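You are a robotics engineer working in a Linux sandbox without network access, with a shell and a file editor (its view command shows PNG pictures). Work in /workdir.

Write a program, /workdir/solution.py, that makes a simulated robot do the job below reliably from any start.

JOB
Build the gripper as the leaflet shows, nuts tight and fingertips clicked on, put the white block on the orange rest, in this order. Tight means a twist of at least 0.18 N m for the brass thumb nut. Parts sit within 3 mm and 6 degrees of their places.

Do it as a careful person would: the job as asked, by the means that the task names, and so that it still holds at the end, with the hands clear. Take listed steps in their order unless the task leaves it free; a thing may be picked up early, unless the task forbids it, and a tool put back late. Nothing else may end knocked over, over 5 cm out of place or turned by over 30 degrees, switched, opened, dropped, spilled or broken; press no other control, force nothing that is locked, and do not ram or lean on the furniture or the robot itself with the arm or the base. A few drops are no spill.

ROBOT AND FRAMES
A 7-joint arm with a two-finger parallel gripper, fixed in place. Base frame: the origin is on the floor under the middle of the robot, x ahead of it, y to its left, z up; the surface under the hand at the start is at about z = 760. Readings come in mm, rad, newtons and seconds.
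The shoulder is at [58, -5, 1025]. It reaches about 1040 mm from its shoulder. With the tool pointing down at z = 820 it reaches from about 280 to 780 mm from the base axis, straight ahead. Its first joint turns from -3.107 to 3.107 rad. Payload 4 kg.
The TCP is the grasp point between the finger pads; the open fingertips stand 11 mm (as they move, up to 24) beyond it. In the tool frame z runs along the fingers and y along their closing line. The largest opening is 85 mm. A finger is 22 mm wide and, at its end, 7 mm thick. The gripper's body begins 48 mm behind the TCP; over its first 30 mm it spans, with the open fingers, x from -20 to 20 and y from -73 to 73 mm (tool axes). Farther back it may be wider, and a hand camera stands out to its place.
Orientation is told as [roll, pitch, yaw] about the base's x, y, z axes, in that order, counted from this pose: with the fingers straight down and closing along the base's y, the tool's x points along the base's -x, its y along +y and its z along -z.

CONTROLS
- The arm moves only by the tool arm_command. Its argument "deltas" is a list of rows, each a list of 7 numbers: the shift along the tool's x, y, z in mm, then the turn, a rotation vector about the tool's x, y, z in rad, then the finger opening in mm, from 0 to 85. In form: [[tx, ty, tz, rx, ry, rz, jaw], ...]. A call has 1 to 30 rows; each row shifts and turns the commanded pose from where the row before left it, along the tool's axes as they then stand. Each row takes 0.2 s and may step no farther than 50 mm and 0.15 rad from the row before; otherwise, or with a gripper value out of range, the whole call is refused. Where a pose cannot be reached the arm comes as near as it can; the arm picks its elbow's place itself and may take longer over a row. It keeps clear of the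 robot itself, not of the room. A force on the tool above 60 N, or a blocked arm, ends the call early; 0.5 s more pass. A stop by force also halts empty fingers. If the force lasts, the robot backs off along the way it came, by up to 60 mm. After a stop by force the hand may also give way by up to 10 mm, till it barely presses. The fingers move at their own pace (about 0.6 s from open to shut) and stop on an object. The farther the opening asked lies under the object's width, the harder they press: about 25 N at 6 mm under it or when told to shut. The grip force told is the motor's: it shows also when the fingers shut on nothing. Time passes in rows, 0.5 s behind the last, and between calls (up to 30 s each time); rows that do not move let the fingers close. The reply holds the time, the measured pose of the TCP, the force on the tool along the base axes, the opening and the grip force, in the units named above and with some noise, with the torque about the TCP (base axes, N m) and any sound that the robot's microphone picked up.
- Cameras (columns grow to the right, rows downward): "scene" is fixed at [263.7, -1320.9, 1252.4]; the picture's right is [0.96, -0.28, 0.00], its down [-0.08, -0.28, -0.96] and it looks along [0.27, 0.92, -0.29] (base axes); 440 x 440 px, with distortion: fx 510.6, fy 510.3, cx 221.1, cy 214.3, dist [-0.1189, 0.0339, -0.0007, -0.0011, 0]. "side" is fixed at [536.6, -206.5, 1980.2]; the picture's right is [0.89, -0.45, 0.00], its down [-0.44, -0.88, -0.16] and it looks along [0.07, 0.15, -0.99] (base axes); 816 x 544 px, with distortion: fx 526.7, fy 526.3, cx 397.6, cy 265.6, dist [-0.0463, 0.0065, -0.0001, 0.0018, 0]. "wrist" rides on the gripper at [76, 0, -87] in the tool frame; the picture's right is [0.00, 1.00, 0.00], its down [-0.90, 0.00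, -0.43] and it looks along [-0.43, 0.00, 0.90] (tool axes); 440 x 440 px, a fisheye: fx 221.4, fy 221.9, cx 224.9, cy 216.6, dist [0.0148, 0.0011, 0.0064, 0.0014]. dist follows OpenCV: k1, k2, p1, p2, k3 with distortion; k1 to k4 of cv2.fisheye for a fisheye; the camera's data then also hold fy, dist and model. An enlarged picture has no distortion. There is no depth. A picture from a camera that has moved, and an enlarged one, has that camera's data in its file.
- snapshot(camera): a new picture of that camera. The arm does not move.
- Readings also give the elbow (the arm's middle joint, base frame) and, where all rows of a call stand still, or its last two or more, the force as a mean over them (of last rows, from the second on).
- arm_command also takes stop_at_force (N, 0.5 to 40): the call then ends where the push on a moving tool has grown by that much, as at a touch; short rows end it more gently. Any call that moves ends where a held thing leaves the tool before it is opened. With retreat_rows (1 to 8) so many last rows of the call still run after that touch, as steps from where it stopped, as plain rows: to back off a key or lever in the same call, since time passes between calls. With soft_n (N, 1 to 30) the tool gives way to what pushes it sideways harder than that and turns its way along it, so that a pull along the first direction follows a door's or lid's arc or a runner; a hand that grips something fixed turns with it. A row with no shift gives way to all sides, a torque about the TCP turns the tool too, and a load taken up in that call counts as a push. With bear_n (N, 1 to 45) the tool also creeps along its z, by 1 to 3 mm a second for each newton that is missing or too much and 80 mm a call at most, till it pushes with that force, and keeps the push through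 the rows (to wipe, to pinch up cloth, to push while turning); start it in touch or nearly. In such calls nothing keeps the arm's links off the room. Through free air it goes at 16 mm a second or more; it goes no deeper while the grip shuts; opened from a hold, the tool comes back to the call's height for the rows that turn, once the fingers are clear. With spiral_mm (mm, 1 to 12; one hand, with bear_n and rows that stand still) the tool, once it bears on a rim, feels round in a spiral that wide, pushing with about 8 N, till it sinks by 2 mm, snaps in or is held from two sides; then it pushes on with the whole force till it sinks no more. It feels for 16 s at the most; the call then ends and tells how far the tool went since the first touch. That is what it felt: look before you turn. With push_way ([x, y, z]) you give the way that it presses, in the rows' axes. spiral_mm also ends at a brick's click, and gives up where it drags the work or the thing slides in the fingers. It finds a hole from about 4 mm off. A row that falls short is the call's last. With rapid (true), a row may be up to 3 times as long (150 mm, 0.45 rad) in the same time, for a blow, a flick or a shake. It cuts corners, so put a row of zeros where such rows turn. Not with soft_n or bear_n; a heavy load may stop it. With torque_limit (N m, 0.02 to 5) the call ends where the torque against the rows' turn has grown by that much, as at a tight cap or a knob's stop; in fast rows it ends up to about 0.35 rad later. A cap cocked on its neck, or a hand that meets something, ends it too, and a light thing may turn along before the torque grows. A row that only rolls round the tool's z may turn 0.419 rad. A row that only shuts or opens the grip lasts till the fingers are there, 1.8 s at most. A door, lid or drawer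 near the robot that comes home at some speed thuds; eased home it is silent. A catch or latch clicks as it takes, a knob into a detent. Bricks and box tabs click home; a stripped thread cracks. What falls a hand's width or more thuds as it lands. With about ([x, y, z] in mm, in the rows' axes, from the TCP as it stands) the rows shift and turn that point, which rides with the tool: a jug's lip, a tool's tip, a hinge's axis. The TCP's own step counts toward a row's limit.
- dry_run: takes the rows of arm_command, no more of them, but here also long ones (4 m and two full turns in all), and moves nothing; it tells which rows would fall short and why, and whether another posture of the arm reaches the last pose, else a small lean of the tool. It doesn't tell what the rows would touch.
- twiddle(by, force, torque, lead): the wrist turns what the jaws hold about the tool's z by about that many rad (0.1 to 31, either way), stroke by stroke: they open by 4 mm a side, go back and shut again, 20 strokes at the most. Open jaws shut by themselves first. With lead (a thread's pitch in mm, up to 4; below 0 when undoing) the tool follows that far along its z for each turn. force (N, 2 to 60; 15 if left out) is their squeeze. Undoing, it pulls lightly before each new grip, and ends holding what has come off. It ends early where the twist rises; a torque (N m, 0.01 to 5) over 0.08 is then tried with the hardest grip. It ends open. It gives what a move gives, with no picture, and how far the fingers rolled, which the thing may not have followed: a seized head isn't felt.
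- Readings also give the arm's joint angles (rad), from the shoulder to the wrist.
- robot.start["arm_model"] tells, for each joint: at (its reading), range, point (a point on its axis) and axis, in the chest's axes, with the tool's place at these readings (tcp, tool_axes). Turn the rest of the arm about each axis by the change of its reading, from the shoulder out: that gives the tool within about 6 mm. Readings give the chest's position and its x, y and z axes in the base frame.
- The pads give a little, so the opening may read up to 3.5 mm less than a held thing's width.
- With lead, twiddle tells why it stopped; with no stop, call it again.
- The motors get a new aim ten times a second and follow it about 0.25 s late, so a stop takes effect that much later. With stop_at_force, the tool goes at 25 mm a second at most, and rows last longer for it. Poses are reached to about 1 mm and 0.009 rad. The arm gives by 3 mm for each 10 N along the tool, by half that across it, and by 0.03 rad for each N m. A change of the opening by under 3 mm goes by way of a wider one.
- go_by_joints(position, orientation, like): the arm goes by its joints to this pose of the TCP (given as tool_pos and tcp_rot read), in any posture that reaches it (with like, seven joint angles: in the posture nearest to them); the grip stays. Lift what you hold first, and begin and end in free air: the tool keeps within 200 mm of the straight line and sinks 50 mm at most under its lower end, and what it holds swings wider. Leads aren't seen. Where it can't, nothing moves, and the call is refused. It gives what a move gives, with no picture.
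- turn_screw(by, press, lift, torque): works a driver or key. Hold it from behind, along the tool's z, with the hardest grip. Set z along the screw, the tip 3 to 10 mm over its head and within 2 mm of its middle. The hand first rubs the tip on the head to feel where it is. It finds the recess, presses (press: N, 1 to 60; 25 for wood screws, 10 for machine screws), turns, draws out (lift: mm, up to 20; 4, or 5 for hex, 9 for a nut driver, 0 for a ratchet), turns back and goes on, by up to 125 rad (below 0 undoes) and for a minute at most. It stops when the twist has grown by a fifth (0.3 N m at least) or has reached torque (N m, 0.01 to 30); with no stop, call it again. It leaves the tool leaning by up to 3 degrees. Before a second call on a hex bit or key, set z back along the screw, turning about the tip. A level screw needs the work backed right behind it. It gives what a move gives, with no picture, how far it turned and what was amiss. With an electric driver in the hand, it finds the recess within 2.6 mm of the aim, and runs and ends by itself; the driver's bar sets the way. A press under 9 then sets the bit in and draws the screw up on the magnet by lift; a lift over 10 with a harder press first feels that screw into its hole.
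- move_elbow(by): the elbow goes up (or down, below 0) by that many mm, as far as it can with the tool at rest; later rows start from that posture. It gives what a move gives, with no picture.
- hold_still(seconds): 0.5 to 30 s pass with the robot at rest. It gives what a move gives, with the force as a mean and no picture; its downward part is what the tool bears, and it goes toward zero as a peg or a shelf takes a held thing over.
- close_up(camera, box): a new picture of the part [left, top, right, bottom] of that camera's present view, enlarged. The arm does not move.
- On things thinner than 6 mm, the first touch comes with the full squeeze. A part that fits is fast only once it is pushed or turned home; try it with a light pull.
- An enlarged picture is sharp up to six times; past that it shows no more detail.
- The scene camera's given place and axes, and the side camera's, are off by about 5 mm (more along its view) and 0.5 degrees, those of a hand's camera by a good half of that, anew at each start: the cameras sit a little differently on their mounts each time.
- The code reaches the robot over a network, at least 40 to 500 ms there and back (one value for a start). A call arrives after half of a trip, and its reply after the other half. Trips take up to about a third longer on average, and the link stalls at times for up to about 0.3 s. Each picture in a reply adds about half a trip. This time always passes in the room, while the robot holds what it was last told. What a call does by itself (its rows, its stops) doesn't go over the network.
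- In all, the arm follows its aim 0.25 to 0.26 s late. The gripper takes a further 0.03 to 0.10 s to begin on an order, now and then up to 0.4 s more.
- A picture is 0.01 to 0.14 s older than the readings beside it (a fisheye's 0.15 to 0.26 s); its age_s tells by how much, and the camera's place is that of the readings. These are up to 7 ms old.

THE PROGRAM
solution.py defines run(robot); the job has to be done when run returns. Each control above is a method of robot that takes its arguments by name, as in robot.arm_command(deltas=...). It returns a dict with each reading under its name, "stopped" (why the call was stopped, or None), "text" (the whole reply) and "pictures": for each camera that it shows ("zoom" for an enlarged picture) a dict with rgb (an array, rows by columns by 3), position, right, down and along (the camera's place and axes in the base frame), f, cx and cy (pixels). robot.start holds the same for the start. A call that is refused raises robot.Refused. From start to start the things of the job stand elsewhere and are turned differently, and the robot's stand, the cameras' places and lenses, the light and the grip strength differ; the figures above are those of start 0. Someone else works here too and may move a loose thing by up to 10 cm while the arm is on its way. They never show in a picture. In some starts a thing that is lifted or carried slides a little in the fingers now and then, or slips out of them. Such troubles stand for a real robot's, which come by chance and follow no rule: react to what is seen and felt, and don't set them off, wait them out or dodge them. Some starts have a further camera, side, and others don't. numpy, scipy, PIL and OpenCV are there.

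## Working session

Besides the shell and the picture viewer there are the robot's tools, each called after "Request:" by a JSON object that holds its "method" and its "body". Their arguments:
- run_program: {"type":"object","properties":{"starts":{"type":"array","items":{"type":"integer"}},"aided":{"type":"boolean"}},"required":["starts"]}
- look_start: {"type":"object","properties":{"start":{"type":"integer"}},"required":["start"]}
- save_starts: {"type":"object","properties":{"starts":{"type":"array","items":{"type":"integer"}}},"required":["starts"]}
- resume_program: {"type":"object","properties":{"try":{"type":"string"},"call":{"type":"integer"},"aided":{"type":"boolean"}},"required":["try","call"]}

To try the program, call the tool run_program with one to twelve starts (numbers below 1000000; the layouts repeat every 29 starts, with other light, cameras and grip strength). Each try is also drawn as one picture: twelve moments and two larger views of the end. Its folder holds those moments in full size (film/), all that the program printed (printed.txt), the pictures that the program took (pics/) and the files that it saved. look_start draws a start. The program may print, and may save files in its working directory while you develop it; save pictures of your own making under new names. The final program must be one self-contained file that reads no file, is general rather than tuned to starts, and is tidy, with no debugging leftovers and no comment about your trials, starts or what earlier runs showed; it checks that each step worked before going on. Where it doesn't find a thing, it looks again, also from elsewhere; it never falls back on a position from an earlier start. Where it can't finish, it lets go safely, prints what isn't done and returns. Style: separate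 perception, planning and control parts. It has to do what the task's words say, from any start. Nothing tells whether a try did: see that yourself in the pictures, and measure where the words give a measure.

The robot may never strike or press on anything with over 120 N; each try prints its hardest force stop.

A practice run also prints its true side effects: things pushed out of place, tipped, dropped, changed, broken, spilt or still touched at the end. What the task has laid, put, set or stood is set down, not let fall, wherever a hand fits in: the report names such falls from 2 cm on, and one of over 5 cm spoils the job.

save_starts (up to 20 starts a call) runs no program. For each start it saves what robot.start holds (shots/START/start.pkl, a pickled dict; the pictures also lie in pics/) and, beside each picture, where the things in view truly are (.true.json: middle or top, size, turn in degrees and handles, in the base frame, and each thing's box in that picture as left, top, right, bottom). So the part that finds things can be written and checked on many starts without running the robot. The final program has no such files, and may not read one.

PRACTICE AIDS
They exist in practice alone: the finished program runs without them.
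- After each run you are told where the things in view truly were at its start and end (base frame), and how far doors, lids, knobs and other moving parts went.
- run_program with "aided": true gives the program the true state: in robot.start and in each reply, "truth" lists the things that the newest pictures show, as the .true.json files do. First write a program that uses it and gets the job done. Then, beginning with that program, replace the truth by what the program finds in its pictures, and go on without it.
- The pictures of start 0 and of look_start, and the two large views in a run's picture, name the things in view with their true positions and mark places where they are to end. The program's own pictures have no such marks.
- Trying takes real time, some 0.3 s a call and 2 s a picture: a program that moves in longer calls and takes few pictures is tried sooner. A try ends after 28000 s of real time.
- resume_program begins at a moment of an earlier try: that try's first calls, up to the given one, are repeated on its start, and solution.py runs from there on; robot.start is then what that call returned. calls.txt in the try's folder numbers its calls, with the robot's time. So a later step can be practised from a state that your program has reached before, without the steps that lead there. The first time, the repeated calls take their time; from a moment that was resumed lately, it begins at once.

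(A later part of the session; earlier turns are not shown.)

```bash
cd /workdir; cat src/s00_head.py src/s10_solid.py src/s15_shapes.py
```

```text
"""Builds the gripper of the leaflet on its jig and lays the white block on the orange rest.

The file has five parts: geometry helpers, the shapes of the parts, perception (fitting those
shapes to the hand camera's pictures), planning (reach, clearance, grasps) and control.
Lengths are in mm, angles in rad, poses are 4 x 4 matrices in the base frame.
"""
import itertools
from collections import namedtuple
from contextlib import suppress
from functools import cached_property, lru_cache, partial

import cv2
import numpy as np
from scipy.linalg import block_diag
from scipy.ndimage import maximum_filter1d
from scipy.spatial import cKDTree
from scipy.spatial.transform import Rotation

# ======================================================================================
# Geometry helpers
# ======================================================================================

X, Y, Z = np.eye(3)
DEG = np.pi / 180


def turn(vector):
    """Rotation matrix of a rotation vector."""
    return cv2.Rodrigues(np.asarray(vector, float))[0]


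def turn_vector(rotation):
    """Rotation vector of a rotation matrix."""
    return Rotation.from_matrix(rotation[:3, :3]).as_rotvec()


def pose(place=(0, 0, 0), rotation=None):
    out = np.eye(4)
    out[:3, 3] = place
    if rotation is not None:
        out[:3, :3] = rotation
    return out


def flat_pose(x, y, z, yaw=0.0):
    return pose((x, y, z), turn(Z * yaw))


def inverse(frame):
    return pose(-frame[:3, :3].T @ frame[:3, 3], frame[:3, :3].T)


def apply(frame, points):
    return np.asarray(points, float) @ frame[:3, :3].T + frame[:3, 3]


def shifted(frame, offset):
    """The frame moved by an offset that is given in base axes."""
    return pose(frame[:3, 3] + offset, frame[:3, :3])


def turned_about(frame, vector, pivot):
    """The frame turned by a rotation vector (base axes) about a point."""
    rotation = turn(vector)
    return pose(pivot + rotation @ (frame[:3, 3] - pivot), rotation @ frame[:3, :3])


def nearest_on_path(path, point):
    """The pose on a path of straight legs that is nearest to a point."""
    poses = []
    for start, end in zip(path, path[1:]):
        leg = end[:3, 3] - start[:3, 3]
        share = np.clip((point - start[:3, 3]) @ leg / max(leg @ leg, 1e-9), 0, 1)
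        poses.append(start @ pose(share * leg @ start[:3, :3], turn(share * turn_vector(inverse(start) @ end))))
    return min(poses, key=lambda frame: length(frame[:3, 3] - point))


def length(vector):
    return float(np.linalg.norm(vector))


def dot(a, b):
    return np.sum(a * b, axis=-1)


def unit(vector):
    vector = np.asarray(vector, float)
    return vector / np.maximum(np.linalg.norm(vector, axis=-1, keepdims=True), 1e-9)


def wrap(angle):
    return (angle + np.pi) % (2 * np.pi) - np.pi


def heading(vector):
    return float(np.arctan2(vector[1], vector[0]))


def angle_between(a, b):
    return float(np.arccos(np.clip(unit(a) @ unit(b), -1, 1)))


def shortest_turn(a, b):
    """Rotation vector that brings direction a to direction b."""
    axis = np.cross(a, b)
    if length(axis) < 1e-9:
        axis = np.cross(a, X if abs(unit(a)[0]) < 0.9 else Y)
    return unit(axis) * angle_between(a, b)


def axes_along(z_axis, x_hint):
    """Right-handed axes with the given z and with x as near to the hint as can be."""
    z_axis = unit(z_axis)
    y_axis = unit(np.cross(z_axis, x_hint))
    return np.column_stack([np.cross(y_axis, z_axis), y_axis, z_axis])


# ======================================================================================
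# Shapes
# ======================================================================================

def arc(x, y, radius, start, end):
    """Points on a circle from one angle to another (degrees)."""
    angles = np.radians(np.linspace(start, end, int(np.ceil(abs(end - start) / 12.01)) + 1))
    return [(x + radius * np.cos(a), y + radius * np.sin(a)) for a in angles]


def circle(x, y, radius):
    return arc(x, y, radius, 0, 360)[:-1]


def rectangle(x0, x1, y0, y1):
    return [(x0, y0), (x1, y0), (x1, y1), (x0, y1)]


def mirrored(outline):
    return [(x, -y) for x, y in outline[::-1]]


def spread_along(outline, spacing):
    """Evenly spread points on a closed outline, and the outline's direction at each."""
    corners = np.array(outline, float)
    sides = np.roll(corners, -1, 0) - corners
    lengths = np.linalg.norm(sides, axis=1)
    ends = np.cumsum(lengths)
    count = max(12, int(ends[-1] / spacing))
    along = (np.arange(count) + 0.5) * ends[-1] / count
    side = np.searchsorted(ends, along)
    share = 1 - (ends[side] - along) / lengths[side]
    return corners[side] + share[:, None] * sides[side], unit(sides[side])


def at_height(flat_points, z):
    return np.c_[np.asarray(flat_points, float), np.full(len(flat_points), z)]


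class Solid:
    """A rigid shape made of upright prisms and cones.

    It keeps points along its edges, each with the edge's direction and the normals of the two
    faces that meet there, and a voxel grid that tells what the shape hides.
    """

    def __init__(self, spacing=1.5, voxel=0.5):
        self.spacing, self.voxel = spacing, voxel
        self.pieces, self._rows = [], []

    def _add(self, points, tangents, normals_a, normals_b, crease, weight):
        columns = np.broadcast_arrays(points, tangents, normals_a, normals_b)
        tags = np.broadcast_to([crease, weight], (len(points), 2))
        self._rows.append(np.hstack(columns + (tags,)))

    def rim(self, outline, z, facing, weight=1.0):
        """The edge round a face that looks up (1) or down (-1), or a painted line round the walls (0).

        The outline runs anticlockwise round the material.
        """
        places, directions = spread_along(outline, self.spacing)
        points, tangents = at_height(places, z), at_height(directions, 0)
        outward = np.cross(tangents, Z)
        self._add(points, tangents, Z * facing if facing else outward, outward, True, weight)
        return self

    def prism(self, outline, z0, z1, holes=(), top=1.0, bottom=0.6, walls=1.0, upper=None):
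        """An extruded outline (tapering to upper, if given); the weights tell how clear its edges are."""
        low, high = at_height(outline, z0), at_height(upper or outline, z1)
        for ring, z, facing, weight in ((high, z1, 1, top), (low, z0, -1, bottom)):
            if weight:
                self.rim(ring[:, :2], z, facing, weight)
                for hole in holes:
                    self.rim(hole[::-1], z, facing, weight)
        after = unit(np.cross(np.roll(low, -1, 0) - low, high - low))
        before = np.roll(after, 1, 0)
        crease = np.sum(after * before, axis=1) < np.cos(28 * DEG)
        convex = np.cross(before, after)[:, 2] > 0
        count = max(1, int((z1 - z0) / self.spacing))
        for share in (np.arange(count) + 0.5) / count if walls else ():
            for is_crease in (True, False):
                keep = convex & (crease == is_crease)
                if keep.any():
                    self._add((low + share * (high - low))[keep], unit(high - low)[keep],
                              before[keep], after[keep], is_crease, walls)
        self.pieces.append(((low[:, :2] + high[:, :2]) / 2, z0, z1))
        return self

    def pin(self, x, y, radius, z0, z1, taper=0.0, tip_radius=None, foot=0.0):
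        """An upright round pin, whose last part may taper."""
        shank = circle(x, y, radius)
        self.prism(shank, z0, z1 - taper, top=0.0 if taper else 1.0, bottom=foot)
        if taper:
            self.prism(shank, z1 - taper, z1, bottom=0, upper=circle(x, y, tip_radius))
        return self

    def done(self):
        rows = np.vstack(self._rows)
        self.points, self.tangents, self.normals_a, self.normals_b = np.split(rows[:, :12], 4, axis=1)
        self.crease, self.weights = rows[:, 12] > 0, rows[:, 13]
        self.corners = np.vstack([at_height(outline, z) for outline, z0, z1 in self.pieces for z in (z0, z1)])
        self.low, self.high = self.corners.min(0), self.corners.max(0)
        self.centre = (self.low + self.high) / 2
        self.radius = float(np.linalg.norm(self.corners - self.centre, axis=1).max())
        return self

    def _inside(self, outline):
        """The columns of the voxel grid that stand well inside an outline."""
        mask = np.zeros(np.ceil((self.high - self.low)[:2] / self.voxel).astype(int) + 3, np.uint8)
        cells = (outline - self.low[:2]) / self.voxel + 1
        cv2.fillPoly(mask, [np.round(cells[:, ::-1] * 16).astype(np.int32)], 1, shift=4)
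        return cv2.erode(mask, np.ones((3, 3), np.uint8)) > 0

    @cached_property
    def grid(self):
        """Voxels that lie well inside the shape, with an empty border."""
        grid = np.zeros(np.ceil((self.high - self.low) / self.voxel).astype(int) + 3, bool)
        for outline, z0, z1 in self.pieces:
            first, last = (np.array([z0, z1]) - self.low[2]) / self.voxel + 1
            grid[self._inside(outline), int(np.ceil(first + 0.5)):int(np.floor(last + 0.5))] = True
        return grid

    @cached_property
    def skin(self):
        """Points all over the shape's surface."""
        patches, every = [], int(round(3 / self.voxel))
        for outline, z0, z1 in self.pieces:
            ring = np.vstack([spread_along(outline, self.spacing)[0], outline[:8]])
            patches += [at_height(ring, z) for z in np.linspace(z0, z1, int((z1 - z0) / 4) + 2)]
            face = (np.argwhere(self._inside(outline)[::every, ::every]) * every - 1) * self.voxel + self.low[:2]
            patches += [at_height(face, z0), at_height(face, z1)]
        return np.vstack(patches)

    def contains(self, points):
        cells = np.clip(np.rint((points - self.low) / self.voxel + 1), 0, np.array(self.grid.shape) - 1).astype(int)
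        return self.grid[cells[..., 0], cells[..., 1], cells[..., 2]]

    def hides(self, points, eye):
        """Which of the points (in the shape's frame) the shape hides from the eye."""
        rays = unit(eye - points) + 1e-9
        to_low, to_high = (self.low - points) / rays, (self.high - points) / rays
        enter = np.maximum(np.minimum(to_low, to_high).max(1), 2 * self.voxel)
        leave = np.minimum(np.maximum(to_low, to_high).min(1), np.linalg.norm(eye - points, axis=1))
        hidden = leave > enter
        if hidden.any():
            span = (leave - enter)[hidden]
            steps = enter[hidden, None] + span[:, None] * np.linspace(0, 1, int(min(60, span.max() / 1.2)) + 2)
            hidden[hidden] = self.contains(points[hidden, None] + steps[..., None] * rays[hidden, None]).any(1)
        return hidden

    def edges_seen_from(self, eye):
        """Indices of the edge points that show from the eye, and which of them are outline."""
        rays = unit(eye - self.points)
        front_a = np.sum(self.normals_a * rays, axis=1) > 0
        front_b = np.sum(self.normals_b * rays, axis=1) > 0
        outline = front_a != front_b
        across = np.abs(np.sum(self.tangents * rays, axis=1)) < 0.96
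        index = np.flatnonzero((outline | (front_a & front_b & self.crease)) & across)
        index = index[~self.hides(self.points[index], eye)]
        return index, outline[index]


ARM_LENGTH, ARM_ANGLE = 55.0, 40 * DEG
GEAR_AXIS, LINK_AXIS, STUD, TAB = (-73.0, 18.0), (-41.0, 9.0), (-121.0, 37.0), (57.0, 29.0)
KNUCKLE = (GEAR_AXIS[0] + ARM_LENGTH * np.cos(ARM_ANGLE), GEAR_AXIS[1] + ARM_LENGTH * np.sin(ARM_ANGLE))
BASE_Z, PLATE_Z, ARM_Z, FINGER_Z, DECK_Z, STUD_TOP = 8.0, 40.0, 52.0, 60.0, 68.0, 85.0
TABLE_Z, GROOVE_Z, THREAD_LENGTH, SNAP_TRAVEL, TIGHT = 760.0, 11.1, 6.5, 5.0, 0.25
REST_MIDDLE, REST_SIZE, CARTON_SIZE = np.array([82.0, 0.0, DECK_Z]), (122.0, 30.8), (193.0, 71.0)


def jig_shape():
    """The empty jig: origin under its middle, x toward the orange rest."""
    jig = Solid(spacing=2.5, voxel=1.0)
    jig.prism(rectangle(-144.8, 145.2, -75, 75), 0, BASE_Z, top=0.5, bottom=0, walls=0)
    jig.rim(rectangle(-138.5, -72, -71.7, -60.3), BASE_Z, 1)
    half = [(-29, 18.2), (-58.5, 49)] + arc(-128, 44, 5, 90, 180)
    jig.prism(half + mirrored(half), PLATE_Z - 3, PLATE_Z, [rectangle(-103.8, -62.2, 7.35, 28.65)], walls=0)
    jig.prism(rectangle(21.2, 143, -15.4, 15.4), DECK_Z - 4, DECK_Z, top=0.7)
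    for x in (-36, 36, 128):
        jig.prism(circle(x, 0, 5), BASE_Z, DECK_Z - 4 if x > 0 else PLATE_Z - 3, top=0, bottom=0, walls=0)
    for side in (1, -1):
        jig.pin(STUD[0], side * STUD[1], 3, PLATE_Z, STUD_TOP, 1.2, 2.0)
        jig.pin(TAB[0], side * TAB[1], 7, BASE_Z, FINGER_Z)
        for x, y in (GEAR_AXIS, LINK_AXIS):
            if (x, y * side) != GEAR_AXIS:
                jig.pin(x, side * y, 5.1, PLATE_Z, ARM_Z).pin(x, side * y, 3, ARM_Z, 65, 3, 1.6)
            along_arm = flat_pose(x, side * y, 0, side * ARM_ANGLE)

            def across(y0, y1):
                corners = at_height(rectangle(49.6, 60, *sorted((y0, y1))), 0)
                return [tuple(corner[:2]) for corner in apply(along_arm, corners)]

            jig.prism(across(-11.2, 11.2), BASE_Z, ARM_Z, top=0.4, bottom=0.4, walls=0.6)
            for ear in (1, -1):
                jig.prism(across(ear * 6.5, ear * 11.2), ARM_Z, 58.2, top=0.3, bottom=0, walls=0,
                          upper=across(ear * 10.8, ear * 11.6))
    return jig.done()


def servo_shape():
    body = rectangle(-29.8, 9.8, -9.8, 9.8)
    servo = Solid().prism(body, 0, 36, bottom=1).rim(body, 9.1, 0).rim(body, 20.3, 0)
    servo.prism(rectangle(-36.9, -29.8, -9, 9), 26, 28.5).prism(rectangle(9.8, 17, -9, 9), 26, 28.5)
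    return servo.pin(0, 0, 5.5, 36, 38.2).pin(0, 0, 2.95, 38.2, 45.7, 1.7, 1.8).done()


def gear_arm_shape(teeth):
    root = 15.4
    angle = neck = np.degrees(np.arcsin(6.5 / root))
    outline = arc(ARM_LENGTH, 0, 6.5, -90, 90)
    for tooth in teeth:
        flank = [(15.34, -1.4, 0), (17.8, -1.07, 0), (19.73, -0.43, 0), (19.73, 0.43, 0), (17.8, 1.07, 0)]
        outline += arc(0, 0, root, angle, tooth - 5.2)[:-1]
        outline += [tuple(corner[:2]) for corner in apply(flat_pose(0, 0, 0, tooth * DEG), flank)]
        angle = tooth + 5.2
    outline += arc(0, 0, root, angle, 360 - neck)
    arm = Solid().prism(outline, 0, 8, [circle(0, 0, 3.35)], bottom=0.5, walls=0.4)
    return arm.pin(ARM_LENGTH, 0, 3, 8, 21, 3, 1.6).done()


def link_shape():
    link = Solid().prism(arc(ARM_LENGTH, 0, 6.5, -90, 90) + arc(0, 0, 6.5, 90, 270), 0, 8, [circle(0, 0, 3.45)])
    return link.pin(ARM_LENGTH, 0, 3, 8, 21, 3, 1.6).done()


def finger_shape(side):
    outline = (arc(0, 0, 7.5, 74.3, 254.3) + [(29, -16), (64, -31.85)]
               + arc(97.7, -24.35, 7.5, -90, 90) + [(67.4, -16.85), (34.2, -1.7)])
    finger = Solid().prism(outline if side > 0 else mirrored(outline), 0, 7.8,
                           [circle(0, 0, 3.55), circle(32, -9 * side, 3.55)])
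    y = -24.35 * side
    tab = rectangle(80.8, 94.9, y - 2.8, y + 2.8)
    finger.prism(tab, 7.8, 15, top=0.5, bottom=0)
    return finger.prism(tab, 15, 16.8, bottom=0, walls=0, upper=rectangle(82, 93.7, y - 2.1, y + 2.1)).done()


def spacer_shape():
    return Solid(spacing=1.0).prism(circle(0, 0, 8), 0.2, 19.8, [circle(0, 0, 3.45)], bottom=1).done()


def cover_shape():
    half = arc(34.9, 12.7, 5, 0, 76) + [(3, 26), (-37.5, 26)] + arc(-48, 37, 10.5, 0, 180)
    holes = [circle(x, y * side, radius) for side in (1, -1)
             for x, y, radius in ((-48, 37, 3.5), (0, 18, 3.8), (32, 9, 3.8))]
    return Solid(spacing=2.0).prism(half + mirrored(half), 0.1, 7.9, holes, bottom=1).done()


def nut_shape():
    bore = [circle(0, 0, 3.35)]
    nut = Solid(spacing=1.0).prism(circle(0, 0, 12.78), 4, 15, bore, bottom=1)
    return nut.prism(circle(0, 0, 7), 0, 4, bore, top=0, bottom=1).done()


def fingertip_shape():
    return Solid(spacing=1.0).prism(rectangle(-15, 15, -10.85, 10.85), 0.1, 16.9, bottom=1).done()


def block_shape():
    return Solid(spacing=2.5).prism(rectangle(-59, 59, -12.4, 12.4), 0, 16).done()


def slab_shape(length_x, length_y, height):
    """A board or box that lies on the table."""
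    outline = rectangle(-length_x / 2, length_x / 2, -length_y / 2, length_y / 2)
    return Solid(spacing=5.0, voxel=2.0).prism(outline, 0, height, bottom=0, walls=0).done()


# Two opposite faces by which a part can be held. The frame lies midway between them, with y along
# the closing line; the faces reach half_x and half_z from there.
Pinch = namedtuple("Pinch", "frame width half_x half_z cost", defaults=[0.0])
LENGTHWISE, FLATWISE = turn(Z * np.pi / 2), turn(X * np.pi / 2)


class Kind:
    """A sort of part: its shape and colour, how it can be held, and the turns that leave it the same.

    A sighting of it is believed from the grade `sure` on; plain shapes, which other things resemble, need more.
    """

    def __init__(self, name, solid, colour, pinches, spins=1, flips=False, topples=False, rights_itself=0.0,
                 squeeze=16.0, sure=0.43):
        self.name, self.solid, self.colour, self.sure = name, solid, colour, sure
        self.pinches, self.squeeze = pinches, squeeze
        self.is_round, self.flips, self.topples, self.rights_itself = spins > 2, flips, topples, rights_itself
        self.twins = np.array([turn(Z * 2 * np.pi * spin / spins) @ turn(X * np.pi * flip)
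                               for flip in range(1 + flips) for spin in range(spins)])

    def is_usual(self, up):
        """Whether it is common for the part to lie with this direction of its own pointing up."""
        return up[2] > 0.55 or (self.topples and up[2] > -0.35)

    def twin_frames(self, frame):
        centre = self.solid.centre
        if self.is_round and abs(frame[2, 2]) < 0.999:
            frame = pose(frame[:3, 3], axes_along(frame[:3, 2], Z))
        return np.array([frame @ pose(centre - twin @ centre, twin) for twin in self.twins])


BY_THE_PIN = [Pinch(flat_pose(ARM_LENGTH, 0, 13.5, yaw * DEG), 6, 2.5, 4.5, 1.3) for yaw in range(0, 180, 30)]


def gear_arm(name, teeth):
    pinches = [Pinch(pose((35, 0, 4)), 13, 20, 4), Pinch(pose((30, 0, 4), FLATWISE), 8, 20, 6.5, 0.5)]
    return Kind(name, gear_arm_shape(teeth), "grey", pinches + BY_THE_PIN, rights_itself=40 * DEG)


def finger(name, side):
    bends = np.array([(0, 0, 3.9), (31.6, -8.9 * side, 3.9), (65.7, -24.35 * side, 3.9), (97.7, -24.35 * side, 3.9)])
    pinches = [Pinch(flat_pose(*(start + end) / 2, heading(end - start)), 15, length(end - start) / 2, 3.9, cost)
               for start, end, cost in zip(bends, bends[1:], (0.0, 0.3, 1.0))]
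    tab = (87.85, -24.35 * side, 11.5)
    pinches += [Pinch(pose(tab), 5.6, 7, 3.5, 1.4), Pinch(pose(tab, LENGTHWISE), 14.1, 2.8, 3.5, 1.5)]
    return Kind(name, finger_shape(side), "grey", pinches, rights_itself=40 * DEG)


JIG, MAT, BOARD, PATCH = jig_shape(), slab_shape(270, 210, 10), slab_shape(377, 312, 17), slab_shape(24, 46, 3)
SERVO = Kind("servo", servo_shape(), "dark",
             [Pinch(pose((-10, 0, 18)), 19.6, 19.8, 18), Pinch(pose((-10, 0, 13), LENGTHWISE), 39.6, 9.8, 13, 0.2),
              Pinch(pose((-10, 0, 27.2), LENGTHWISE), 53.9, 9, 1.3, 0.6),
              Pinch(pose((-10, 0, 32.5), LENGTHWISE), 39.6, 9.8, 3.5, 0.4)], topples=True, sure=0.35)
DRIVEN_ARM = gear_arm("gear arm with seven teeth", range(170, 291, 20))
IDLE_ARM = gear_arm("gear arm with six teeth", range(80, 181, 20))
LINK = Kind("link", link_shape(), "grey",
            [Pinch(pose((27.5, 0, 4)), 13, 27.5, 4), Pinch(pose((27.5, 0, 4), LENGTHWISE), 68, 2.5, 4, 0.8)]
            + BY_THE_PIN, topples=True, rights_itself=38 * DEG, sure=0.45)
LEFT_FINGER, RIGHT_FINGER = finger("left finger", 1), finger("right finger", -1)
SPACER = Kind("spacer", spacer_shape(), "white", [Pinch(pose((0, 0, 10)), 16, 2.5, 9.8)],
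              spins=24, flips=True, topples=True, rights_itself=12 * DEG, sure=0.58)
COVER = Kind("cover", cover_shape(), "red",
             [Pinch(pose((-17, 0, 4)), 52, 20, 3.9)]
             + [Pinch(pose((-48, side * 34, 4), LENGTHWISE), 21, 6, 3.9, 1.3) for side in (1, -1)],
             flips=True, sure=0.5)
NUT = Kind("thumb nut", nut_shape(), "brass", [Pinch(pose((0, 0, 9.5)), 25.5, 3.5, 5.5)],
           spins=24, topples=True, rights_itself=12 * DEG, sure=0.5)
FINGERTIP = Kind("fingertip", fingertip_shape(), "blue",
                 [Pinch(pose((0, 0, 8.5)), 21.7, 15, 8.4), Pinch(pose((0, 0, 8.5), LENGTHWISE), 30, 10.8, 8.4, 0.1)],
                 spins=2, topples=True, rights_itself=25 * DEG, sure=0.48)
BLOCK = Kind("white block", block_shape(), "white", [Pinch(pose((0, 0, 8)), 24.5, 58, 8)], spins=2, flips=True,
             squeeze=5.0, sure=0.5)

# The job in its order: each part with its place in the jig's frame, and how far it slides down between guides.
Step = namedtuple("Step", "kind seat travel")
STEPS = [Step(SERVO, flat_pose(*GEAR_AXIS, 14), 26),
         Step(DRIVEN_ARM, flat_pose(*GEAR_AXIS, ARM_Z, ARM_ANGLE), 8),
         Step(IDLE_ARM, flat_pose(GEAR_AXIS[0], -GEAR_AXIS[1], ARM_Z, -ARM_ANGLE), 13),
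         *(Step(LINK, flat_pose(LINK_AXIS[0], side * LINK_AXIS[1], ARM_Z, side * ARM_ANGLE), 13) for side in (1, -1)),
         Step(LEFT_FINGER, flat_pose(*KNUCKLE, FINGER_Z), 13),
         Step(RIGHT_FINGER, flat_pose(KNUCKLE[0], -KNUCKLE[1], FINGER_Z), 13),
         *(Step(SPACER, flat_pose(STUD[0], side * STUD[1], PLATE_Z), 45) for side in (1, -1)),
         Step(COVER, flat_pose(GEAR_AXIS[0], 0, FINGER_Z), 25),
         *(Step(NUT, flat_pose(STUD[0], side * STUD[1], DECK_Z), 17) for side in (1, -1)),
         *(Step(FINGERTIP, flat_pose(TAB[0], side * TAB[1], DECK_Z), 9) for side in (1, -1)),
         Step(BLOCK, pose(REST_MIDDLE), 17)]
KINDS = list(dict.fromkeys(step.kind for step in STEPS))


# The robot's own hand

WRIST_LENGTH, UPPER_ARM, FOREARM = 309.5, 421.0, 314.0
CAMERA_IN_TOOL = pose((76.2, 0, -85.5), axes_along((-0.43, 0, 0.903), Y))
DOWN = np.diag([-1.0, 1.0, -1.0])
PAD_WIDTH, PAD_LENGTH, WIDEST = 22.0, 37.5, 85.0


def tip_reach(opening):
    """How far the fingertips stand beyond the TCP."""
    return np.sqrt(57.15 ** 2 - (opening / 2 - 5.5) ** 2) - 32.95


def hand_boxes(opening, closed_to=None):
    """The hand as boxes (low corner, high corner) in the tool frame; the first two are the pads.

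    With closed_to, the pads' boxes reach as far down as the pads come on their way to that width.
    """
    half, tip = opening / 2, tip_reach(opening)
    lowest = tip if closed_to is None else max(tip, tip_reach(closed_to))
    one_side = [((-11, half, tip - PAD_LENGTH), (11, half + 7, lowest)),
                ((-11, half + 7, tip - PAD_LENGTH), (11, half + 13, tip - 6)),
                ((-14, half, tip - 55), (14, half + 30, tip - PAD_LENGTH)),
                ((-20, min(half, 12), -95), (20, max(63, half + 32), tip - 55))]
    boxes = []
    for (x0, y0, z0), (x1, y1, z1) in one_side:
        boxes += [((x0, y0, z0), (x1, y1, z1)), ((x0, -y1, z0), (x1, -y0, z1))]
    boxes += [((-20, -40, -97), (20, 40, -48)), ((-40, -40, -WRIST_LENGTH - 45), (40, 40, -97)),
              ((40, -15, -122), (98, 15, -80)), ((35, -49, -166), (78, 49, -126)), ((-55, -18, -124), (-30, 18, -79))]
    return np.array(boxes, float)


@lru_cache(maxsize=None)
def hand_shape(opening):
    """What of the hand can stand in the hand camera's way (opening in whole mm)."""
    hand = Solid(spacing=50.0, voxel=1.0)
    for low, high in hand_boxes(opening)[:9] + [[-1.5], [1.5]]:
        hand.prism(rectangle(low[0], high[0], low[1], high[1]), max(low[2], -70), high[2], walls=0)
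    return hand.done()
```

```bash
cd /workdir; cat src/s20_view.py src/s25_bench.py
```

```text
# ======================================================================================
# Perception: pictures and the fit of a shape to their edges
# ======================================================================================

def camera_pose(picture):
    axes = np.column_stack([picture["right"], picture["down"], picture["along"]])
    return pose(picture["position"], Rotation.from_matrix(axes).as_matrix())


class View:
    """An enlarged (pinhole) picture with its camera's pose, and what stood in its way."""

    def __init__(self, picture, mount=None, blockers=()):
        self.rgb = np.ascontiguousarray(picture["rgb"])
        self.f, self.middle = picture["f"], np.array([picture["cx"], picture["cy"]], float)
        self.told = camera_pose(picture)
        self.frame = self.told if mount is None else self.told @ mount
        self.blockers = list(blockers)
        self._slopes = None

    def coarsen(self, point, size):
        """Shrinks the picture if its pixels at a point are finer than a size."""
        scale = self.pixel_size(point) / size
        if scale < 1:
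            self.rgb = cv2.resize(self.rgb, None, fx=scale, fy=scale, interpolation=cv2.INTER_AREA)
            self.f, self.middle = self.f * scale, (self.middle + 0.5) * scale - 0.5

    @property
    def eye(self):
        return self.frame[:3, 3]

    def project(self, points):
        local = (np.asarray(points, float) - self.eye) @ self.frame[:3, :3]
        return self.middle + self.f * local[..., :2] / np.maximum(local[..., 2:], 1e-3)

    def ground_point(self, z):
        """What the middle of the picture shows at a given height."""
        ray = self.frame[:3, :3] @ np.r_[(np.array(self.rgb.shape[1::-1]) / 2 - self.middle) / self.f, 1.0]
        return self.eye + ray * (z - self.eye[2]) / ray[2]

    def shows(self, pixels, margin=2):
        size = np.array(self.rgb.shape[1::-1])
        return np.all((pixels > margin) & (pixels < size - 1 - margin), axis=-1)

    def blocked(self, points):
        hidden = np.zeros(len(points), bool)
        for solid, frame in self.blockers:
            back = inverse(frame)
            hidden |= solid.hides(apply(back, points), apply(back, self.eye))
        return hidden

    def pixel_size(self, point):
        return float((point - self.eye) @ self.frame[:3, 2]) / self.f

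    def slopes(self):
        """Colour gradients along columns and rows, and the local brightness."""
        if self._slopes is None:
            smooth = cv2.GaussianBlur(self.rgb.astype(np.float32), (0, 0), 0.9)
            self._slopes = (cv2.Sobel(smooth, -1, 1, 0, scale=0.125), cv2.Sobel(smooth, -1, 0, 1, scale=0.125),
                            cv2.blur(smooth.mean(2), (7, 7)))
        return self._slopes


def sample(image, pixels):
    pixels = pixels.astype(np.float32)
    return cv2.remap(image, pixels[..., 0], pixels[..., 1], cv2.INTER_LINEAR, borderMode=cv2.BORDER_REPLICATE)


Matches = namedtuple("Matches", "index points pixels normals offsets strength weights")


def match_edges(view, solid, frame, reach, limit=450):
    """For the shape's visible edge points, the likeliest picture edge within reach (pixels)."""
    index, outline = solid.edges_seen_from(apply(inverse(frame), view.eye))
    every = len(index) // limit + 1
    index, outline = index[::every], outline[::every]
    points = apply(frame, solid.points[index])
    pixels = view.project(points)
    keep = view.shows(pixels, 3)
    keep[keep] = ~view.blocked(points[keep])
    if keep.sum() < 5:
        return None
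    index, outline, points, pixels = index[keep], outline[keep], points[keep], pixels[keep]
    tangents = unit(view.project(points + 0.1 * solid.tangents[index] @ frame[:3, :3].T) - pixels)
    normals = np.c_[-tangents[:, 1], tangents[:, 0]]
    steps = np.arange(-np.ceil(reach) - 1, np.ceil(reach) + 1.1)
    line = pixels[:, None] + steps[:, None] * normals[:, None]
    by_column, by_row, brightness = view.slopes()
    along_line = [line + shift * tangents[:, None] for shift in (-1.5, 0, 1.5)]
    slope_u = sum(sample(by_column, spot) for spot in along_line) / 3
    slope_v = sum(sample(by_row, spot) for spot in along_line) / 3
    n_u, n_v = normals[:, 0, None, None], normals[:, 1, None, None]
    across = np.sqrt(np.mean((slope_u * n_u + slope_v * n_v) ** 2, axis=2))
    lengthwise = np.sqrt(np.mean((slope_v * n_u - slope_u * n_v) ** 2, axis=2))
    left, mid, right = across[:, :-2], across[:, 1:-1], across[:, 2:]
    contrast = ((across - 1.2 * lengthwise - 0.25) / (sample(brightness, line) + 40))[:, 1:-1]
    strength = np.where((mid > left) & (mid >= right), np.maximum(contrast, 0), 0)
    strength = strength / (strength + 0.015)
    offsets = steps[1:-1] + 0.5 * (left - right) / np.minimum(left - 2 * mid + right, -1e-6) * (strength > 0)
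    best = np.argmax(strength ** 2 * np.exp(-1.5 * (offsets / reach) ** 2), axis=1)
    rows = np.arange(len(index))
    weights = solid.weights[index] * np.where(outline, 1.0, 0.7)
    return Matches(index, points, pixels, normals, offsets[rows, best], strength[rows, best], weights)


def pixel_pull(view, matches):
    """How each match's offset changes as its point moves in the base frame (pixels per mm)."""
    local = (matches.points - view.eye) @ view.frame[:3, :3]
    depth = local[:, 2:]
    inward = -np.sum(matches.normals * local[:, :2], axis=1, keepdims=True) / depth
    return (view.f / depth * np.c_[matches.normals, inward]) @ view.frame[:3, :3].T


def robust_step(jacobian, offsets, weights, scale, stiffness, strain):
    """Least-squares step that plays down outliers, with springs toward the expected values."""
    step = np.zeros(jacobian.shape[1])
    for narrowing in (1.5, 1.0, 0.7):
        rest = (offsets - jacobian @ step) / (scale * narrowing)
        weighted = jacobian.T * (weights / (1 + rest ** 2) ** 2)
        step = np.linalg.solve(weighted @ jacobian + stiffness + 1e-3 * np.eye(len(step)),
                               weighted @ offsets - stiffness @ strain)
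    return step


def support(views, solid, frame, tolerance=1.2):
    """Share (0 to 1) of the shape's visible edges that the pictures bear out."""
    found = total = 0.0
    for view in views:
        matches = match_edges(view, solid, frame, 2 * tolerance)
        if matches is not None:
            found += np.sum(matches.weights * matches.strength * np.exp(-0.5 * (matches.offsets / tolerance) ** 2))
            total += matches.weights.sum()
    return found / total if total > 12 else 0.0


def fit_pose(views, solid, frame, reach=4.0, expected=None, springs=None, rounds=9):
    """Moves the shape from a first guess (good to about reach mm) onto the pictures' edges.

    springs is a 6 x 6 stiffness (shift of the shape's centre, then turn, in base axes) that
    draws the result toward the expected pose.
    """
    expected = frame if expected is None else expected
    springs = np.zeros((6, 6)) if springs is None else springs
    damping = np.diag([0.3] * 3 + [0.3 * solid.radius ** 2] * 3)
    for progress in np.minimum(np.linspace(0, 1.25, rounds), 1):
        centre = apply(frame, solid.centre)
        rows, offsets, weights, scales = [], [], [], []
        for view in views:
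            pixels = max(2.0, reach / view.pixel_size(centre)) ** (1 - progress) * 2.0 ** progress
            matches = match_edges(view, solid, frame, pixels)
            if matches is not None:
                pull = pixel_pull(view, matches)
                rows.append(np.c_[pull, np.cross(matches.points - centre, pull)])
                offsets.append(matches.offsets)
                weights.append(matches.weights * matches.strength ** 2)
                scales.append(np.full(len(pull), 0.6 * pixels))
        if not rows:
            break
        strain = np.r_[centre - apply(expected, solid.centre), turn_vector(frame[:3, :3] @ expected[:3, :3].T)]
        strain = np.linalg.solve(springs + damping, springs @ strain)
        step = robust_step(np.vstack(rows), np.concatenate(offsets), np.concatenate(weights),
                           np.concatenate(scales), springs + damping, strain)
        frame = shifted(turned_about(frame, step[3:], centre), step[:3])
    return frame


# ======================================================================================
# Perception: the jig and the camera's mount
# ======================================================================================

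def lens_pixels(picture, points):
    """Where points show in a whole (distorted) picture."""
    local = apply(inverse(camera_pose(picture)), np.atleast_2d(points))
    dist, off_axis = np.asarray(picture["dist"], float), np.maximum(np.hypot(local[:, 0], local[:, 1]), 1e-9)
    if picture["model"] == "fisheye":
        angle = np.arctan2(off_axis, local[:, 2])
        spread = angle * np.polyval(np.r_[dist[::-1], 1], angle ** 2)
    else:
        slope = off_axis / np.maximum(local[:, 2], 1e-3)
        spread = slope * np.polyval([dist[4], dist[1], dist[0], 1], np.minimum(slope ** 2, 2.0))
    scale = np.array([picture["f"], picture["fy"]]) * (spread / off_axis)[:, None]
    return np.array([picture["cx"], picture["cy"]]) + scale * local[:, :2]


class Chart:
    """A level, rectangular piece of the room, divided into square cells."""

    def __init__(self, frame, half_x, half_y, cell):
        self.frame, self.half, self.cell = frame, np.array([half_x, half_y], float), cell
        columns, rows = np.meshgrid(*(np.arange(int(2 * half / cell) + 1) for half in self.half))
        self.points = self.places(np.dstack([columns, rows]))

    def places(self, cells):
        flat = np.asarray(cells, float) * self.cell - self.half
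        return apply(self.frame, np.concatenate([flat, np.zeros_like(flat[..., :1])], axis=-1))

    def cells(self, points):
        return (apply(inverse(self.frame), points)[..., :2] + self.half) / self.cell

    def painted(self, rgb, project):
        """The chart in the colours of a picture (black outside it), given how points map to its pixels."""
        pixels = project(self.points.reshape(-1, 3)).reshape(*self.points.shape[:2], 2)
        pixels = np.clip(pixels, -10, 5000).astype(np.float32)
        return cv2.remap(np.ascontiguousarray(rgb), pixels[..., 0], pixels[..., 1], cv2.INTER_LINEAR)

    def rectangles(self, mask):
        """The mask's patches as (frame with x along the longer side, length, width, fill)."""
        found = []
        for contour in cv2.findContours(mask.astype(np.uint8), cv2.RETR_EXTERNAL, cv2.CHAIN_APPROX_SIMPLE)[0]:
            if len(contour) < 4:
                continue
            corners = self.places(cv2.boxPoints(cv2.minAreaRect(contour)))
            sides = sorted([corners[1] - corners[0], corners[2] - corners[1]], key=length)
            fill = cv2.contourArea(contour) * self.cell ** 2 / max(length(sides[0]) * length(sides[1]), 1.0)
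            found.append((flat_pose(*corners.mean(0), heading(sides[1])),
                          length(sides[1]) + self.cell, length(sides[0]) + self.cell, fill))
        return found


def hue_saturation_value(rgb):
    """Hue in degrees, saturation and value from 0 to 1."""
    return cv2.split(cv2.cvtColor(rgb.astype(np.float32) / 255, cv2.COLOR_RGB2HSV))


def opened(mask, size):
    """A mask without what is thinner than a size."""
    return cv2.morphologyEx(mask.astype(np.uint8), cv2.MORPH_OPEN, np.ones((size, size), np.uint8))


def orange_rests(rgb, project, table_z):
    """Where a picture shows something like the orange rest: (misfit, frame), best first."""
    chart = Chart(flat_pose(300, 0, table_z + DECK_Z), 550, 850, 2.0)
    hue, saturation, value = hue_saturation_value(chart.painted(rgb, project))
    found = []
    for least_saturation in (0.55, 0.35):
        orange = (hue > 10) & (hue < 45) & (saturation > least_saturation) & (value > 0.45)
        for frame, long_side, short_side, fill in chart.rectangles(orange):
            misfit = abs(long_side - REST_SIZE[0]) / 20 + abs(short_side - REST_SIZE[1]) / 14 + max(0, 0.8 - fill) * 5
            if misfit < 2:
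                found.append((misfit + 0.55 - least_saturation, frame))
    return sorted(found, key=lambda entry: entry[0])


def level_springs(hold_height):
    """Springs for fit_pose that keep a thing level, and maybe at its height."""
    return np.diag([0, 0, 1e5 if hold_height else 0, 1e9, 1e9, 0])


def fit_jig_roughly(views, rest):
    """The jig's pose and its support, from where the orange rest seems to be."""
    fits = []
    for yaw in (0, np.pi):
        guess = rest @ flat_pose(0, 0, 0, yaw) @ pose(-REST_MIDDLE)
        for offset in ((0, 0, 0), (12, 0, 0), (-12, 0, 0), (0, 12, 0), (0, -12, 0)):
            frame = fit_pose(views, JIG, guess @ pose(offset), 12, springs=level_springs(False), rounds=12)
            fits.append((support(views, JIG, frame), frame))
            if fits[-1][0] > 0.45:
                return fits[-1]
    return max(fits, key=lambda fit: fit[0])


def guess_mount(views, jig):
    """A first guess of the camera's true seat on the hand, and of the jig's pose, from where each picture has it."""
    rows, shifts = [0.05 * np.eye(6)[3:]], [np.zeros(3)]
    for view in views:
        view.frame = view.told
        fits = [fit_pose([view], JIG, shifted(jig, offset), 9, springs=np.diag([0, 0, 0, 1e9, 1e9, 1e7]), rounds=12)
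                for offset in (0 * X, 7 * X, -7 * X, 7 * Y, -7 * Y)]
        best = max(fits, key=partial(support, [view], JIG))
        trust = support([view], JIG, best) ** 2
        rows.append(trust * np.c_[np.eye(3), -view.told[:3, :3]])
        shifts.append(trust * (best[:3, 3] - jig[:3, 3]))
    step = np.linalg.lstsq(np.vstack(rows), np.concatenate(shifts), rcond=None)[0]
    return pose(step[3:]), shifted(jig, step[:3])


def calibrate(views, mount, jig, hold_height):
    """Fits the camera's true seat on the hand, and the jig's pose, to pictures from several sides."""
    springs = np.diag(np.r_[np.diag(level_springs(hold_height)), [2.0] * 3, [5e5] * 3])
    for reach in (14, 12, 10, 8, 6, 5, 4, 3, 2.5, 2, 2, 2):
        rows, offsets, weights = [], [], []
        for view in views:
            view.frame = view.told @ mount
            matches = match_edges(view, JIG, jig, reach, limit=1200)
            if matches is None:
                continue
            pull = pixel_pull(view, matches)
            camera_pull, local = pull @ view.frame[:3, :3], apply(inverse(view.frame), matches.points)
            rows.append(np.c_[pull, np.cross(matches.points - jig[:3, 3], pull),
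                              -camera_pull, -np.cross(local, camera_pull)])
            offsets.append(matches.offsets)
            weights.append(matches.weights * matches.strength ** 2)
        strain = np.r_[np.zeros(6), mount[:3, 3], turn_vector(mount)]
        step = robust_step(np.vstack(rows), np.concatenate(offsets), np.concatenate(weights),
                           0.6 * reach, springs, strain)
        jig = shifted(turned_about(jig, step[3:6], jig[:3, 3]), step[:3])
        mount = mount @ pose(step[6:9], turn(step[9:]))
    for view in views:
        view.frame = view.told @ mount
    return mount, jig
```

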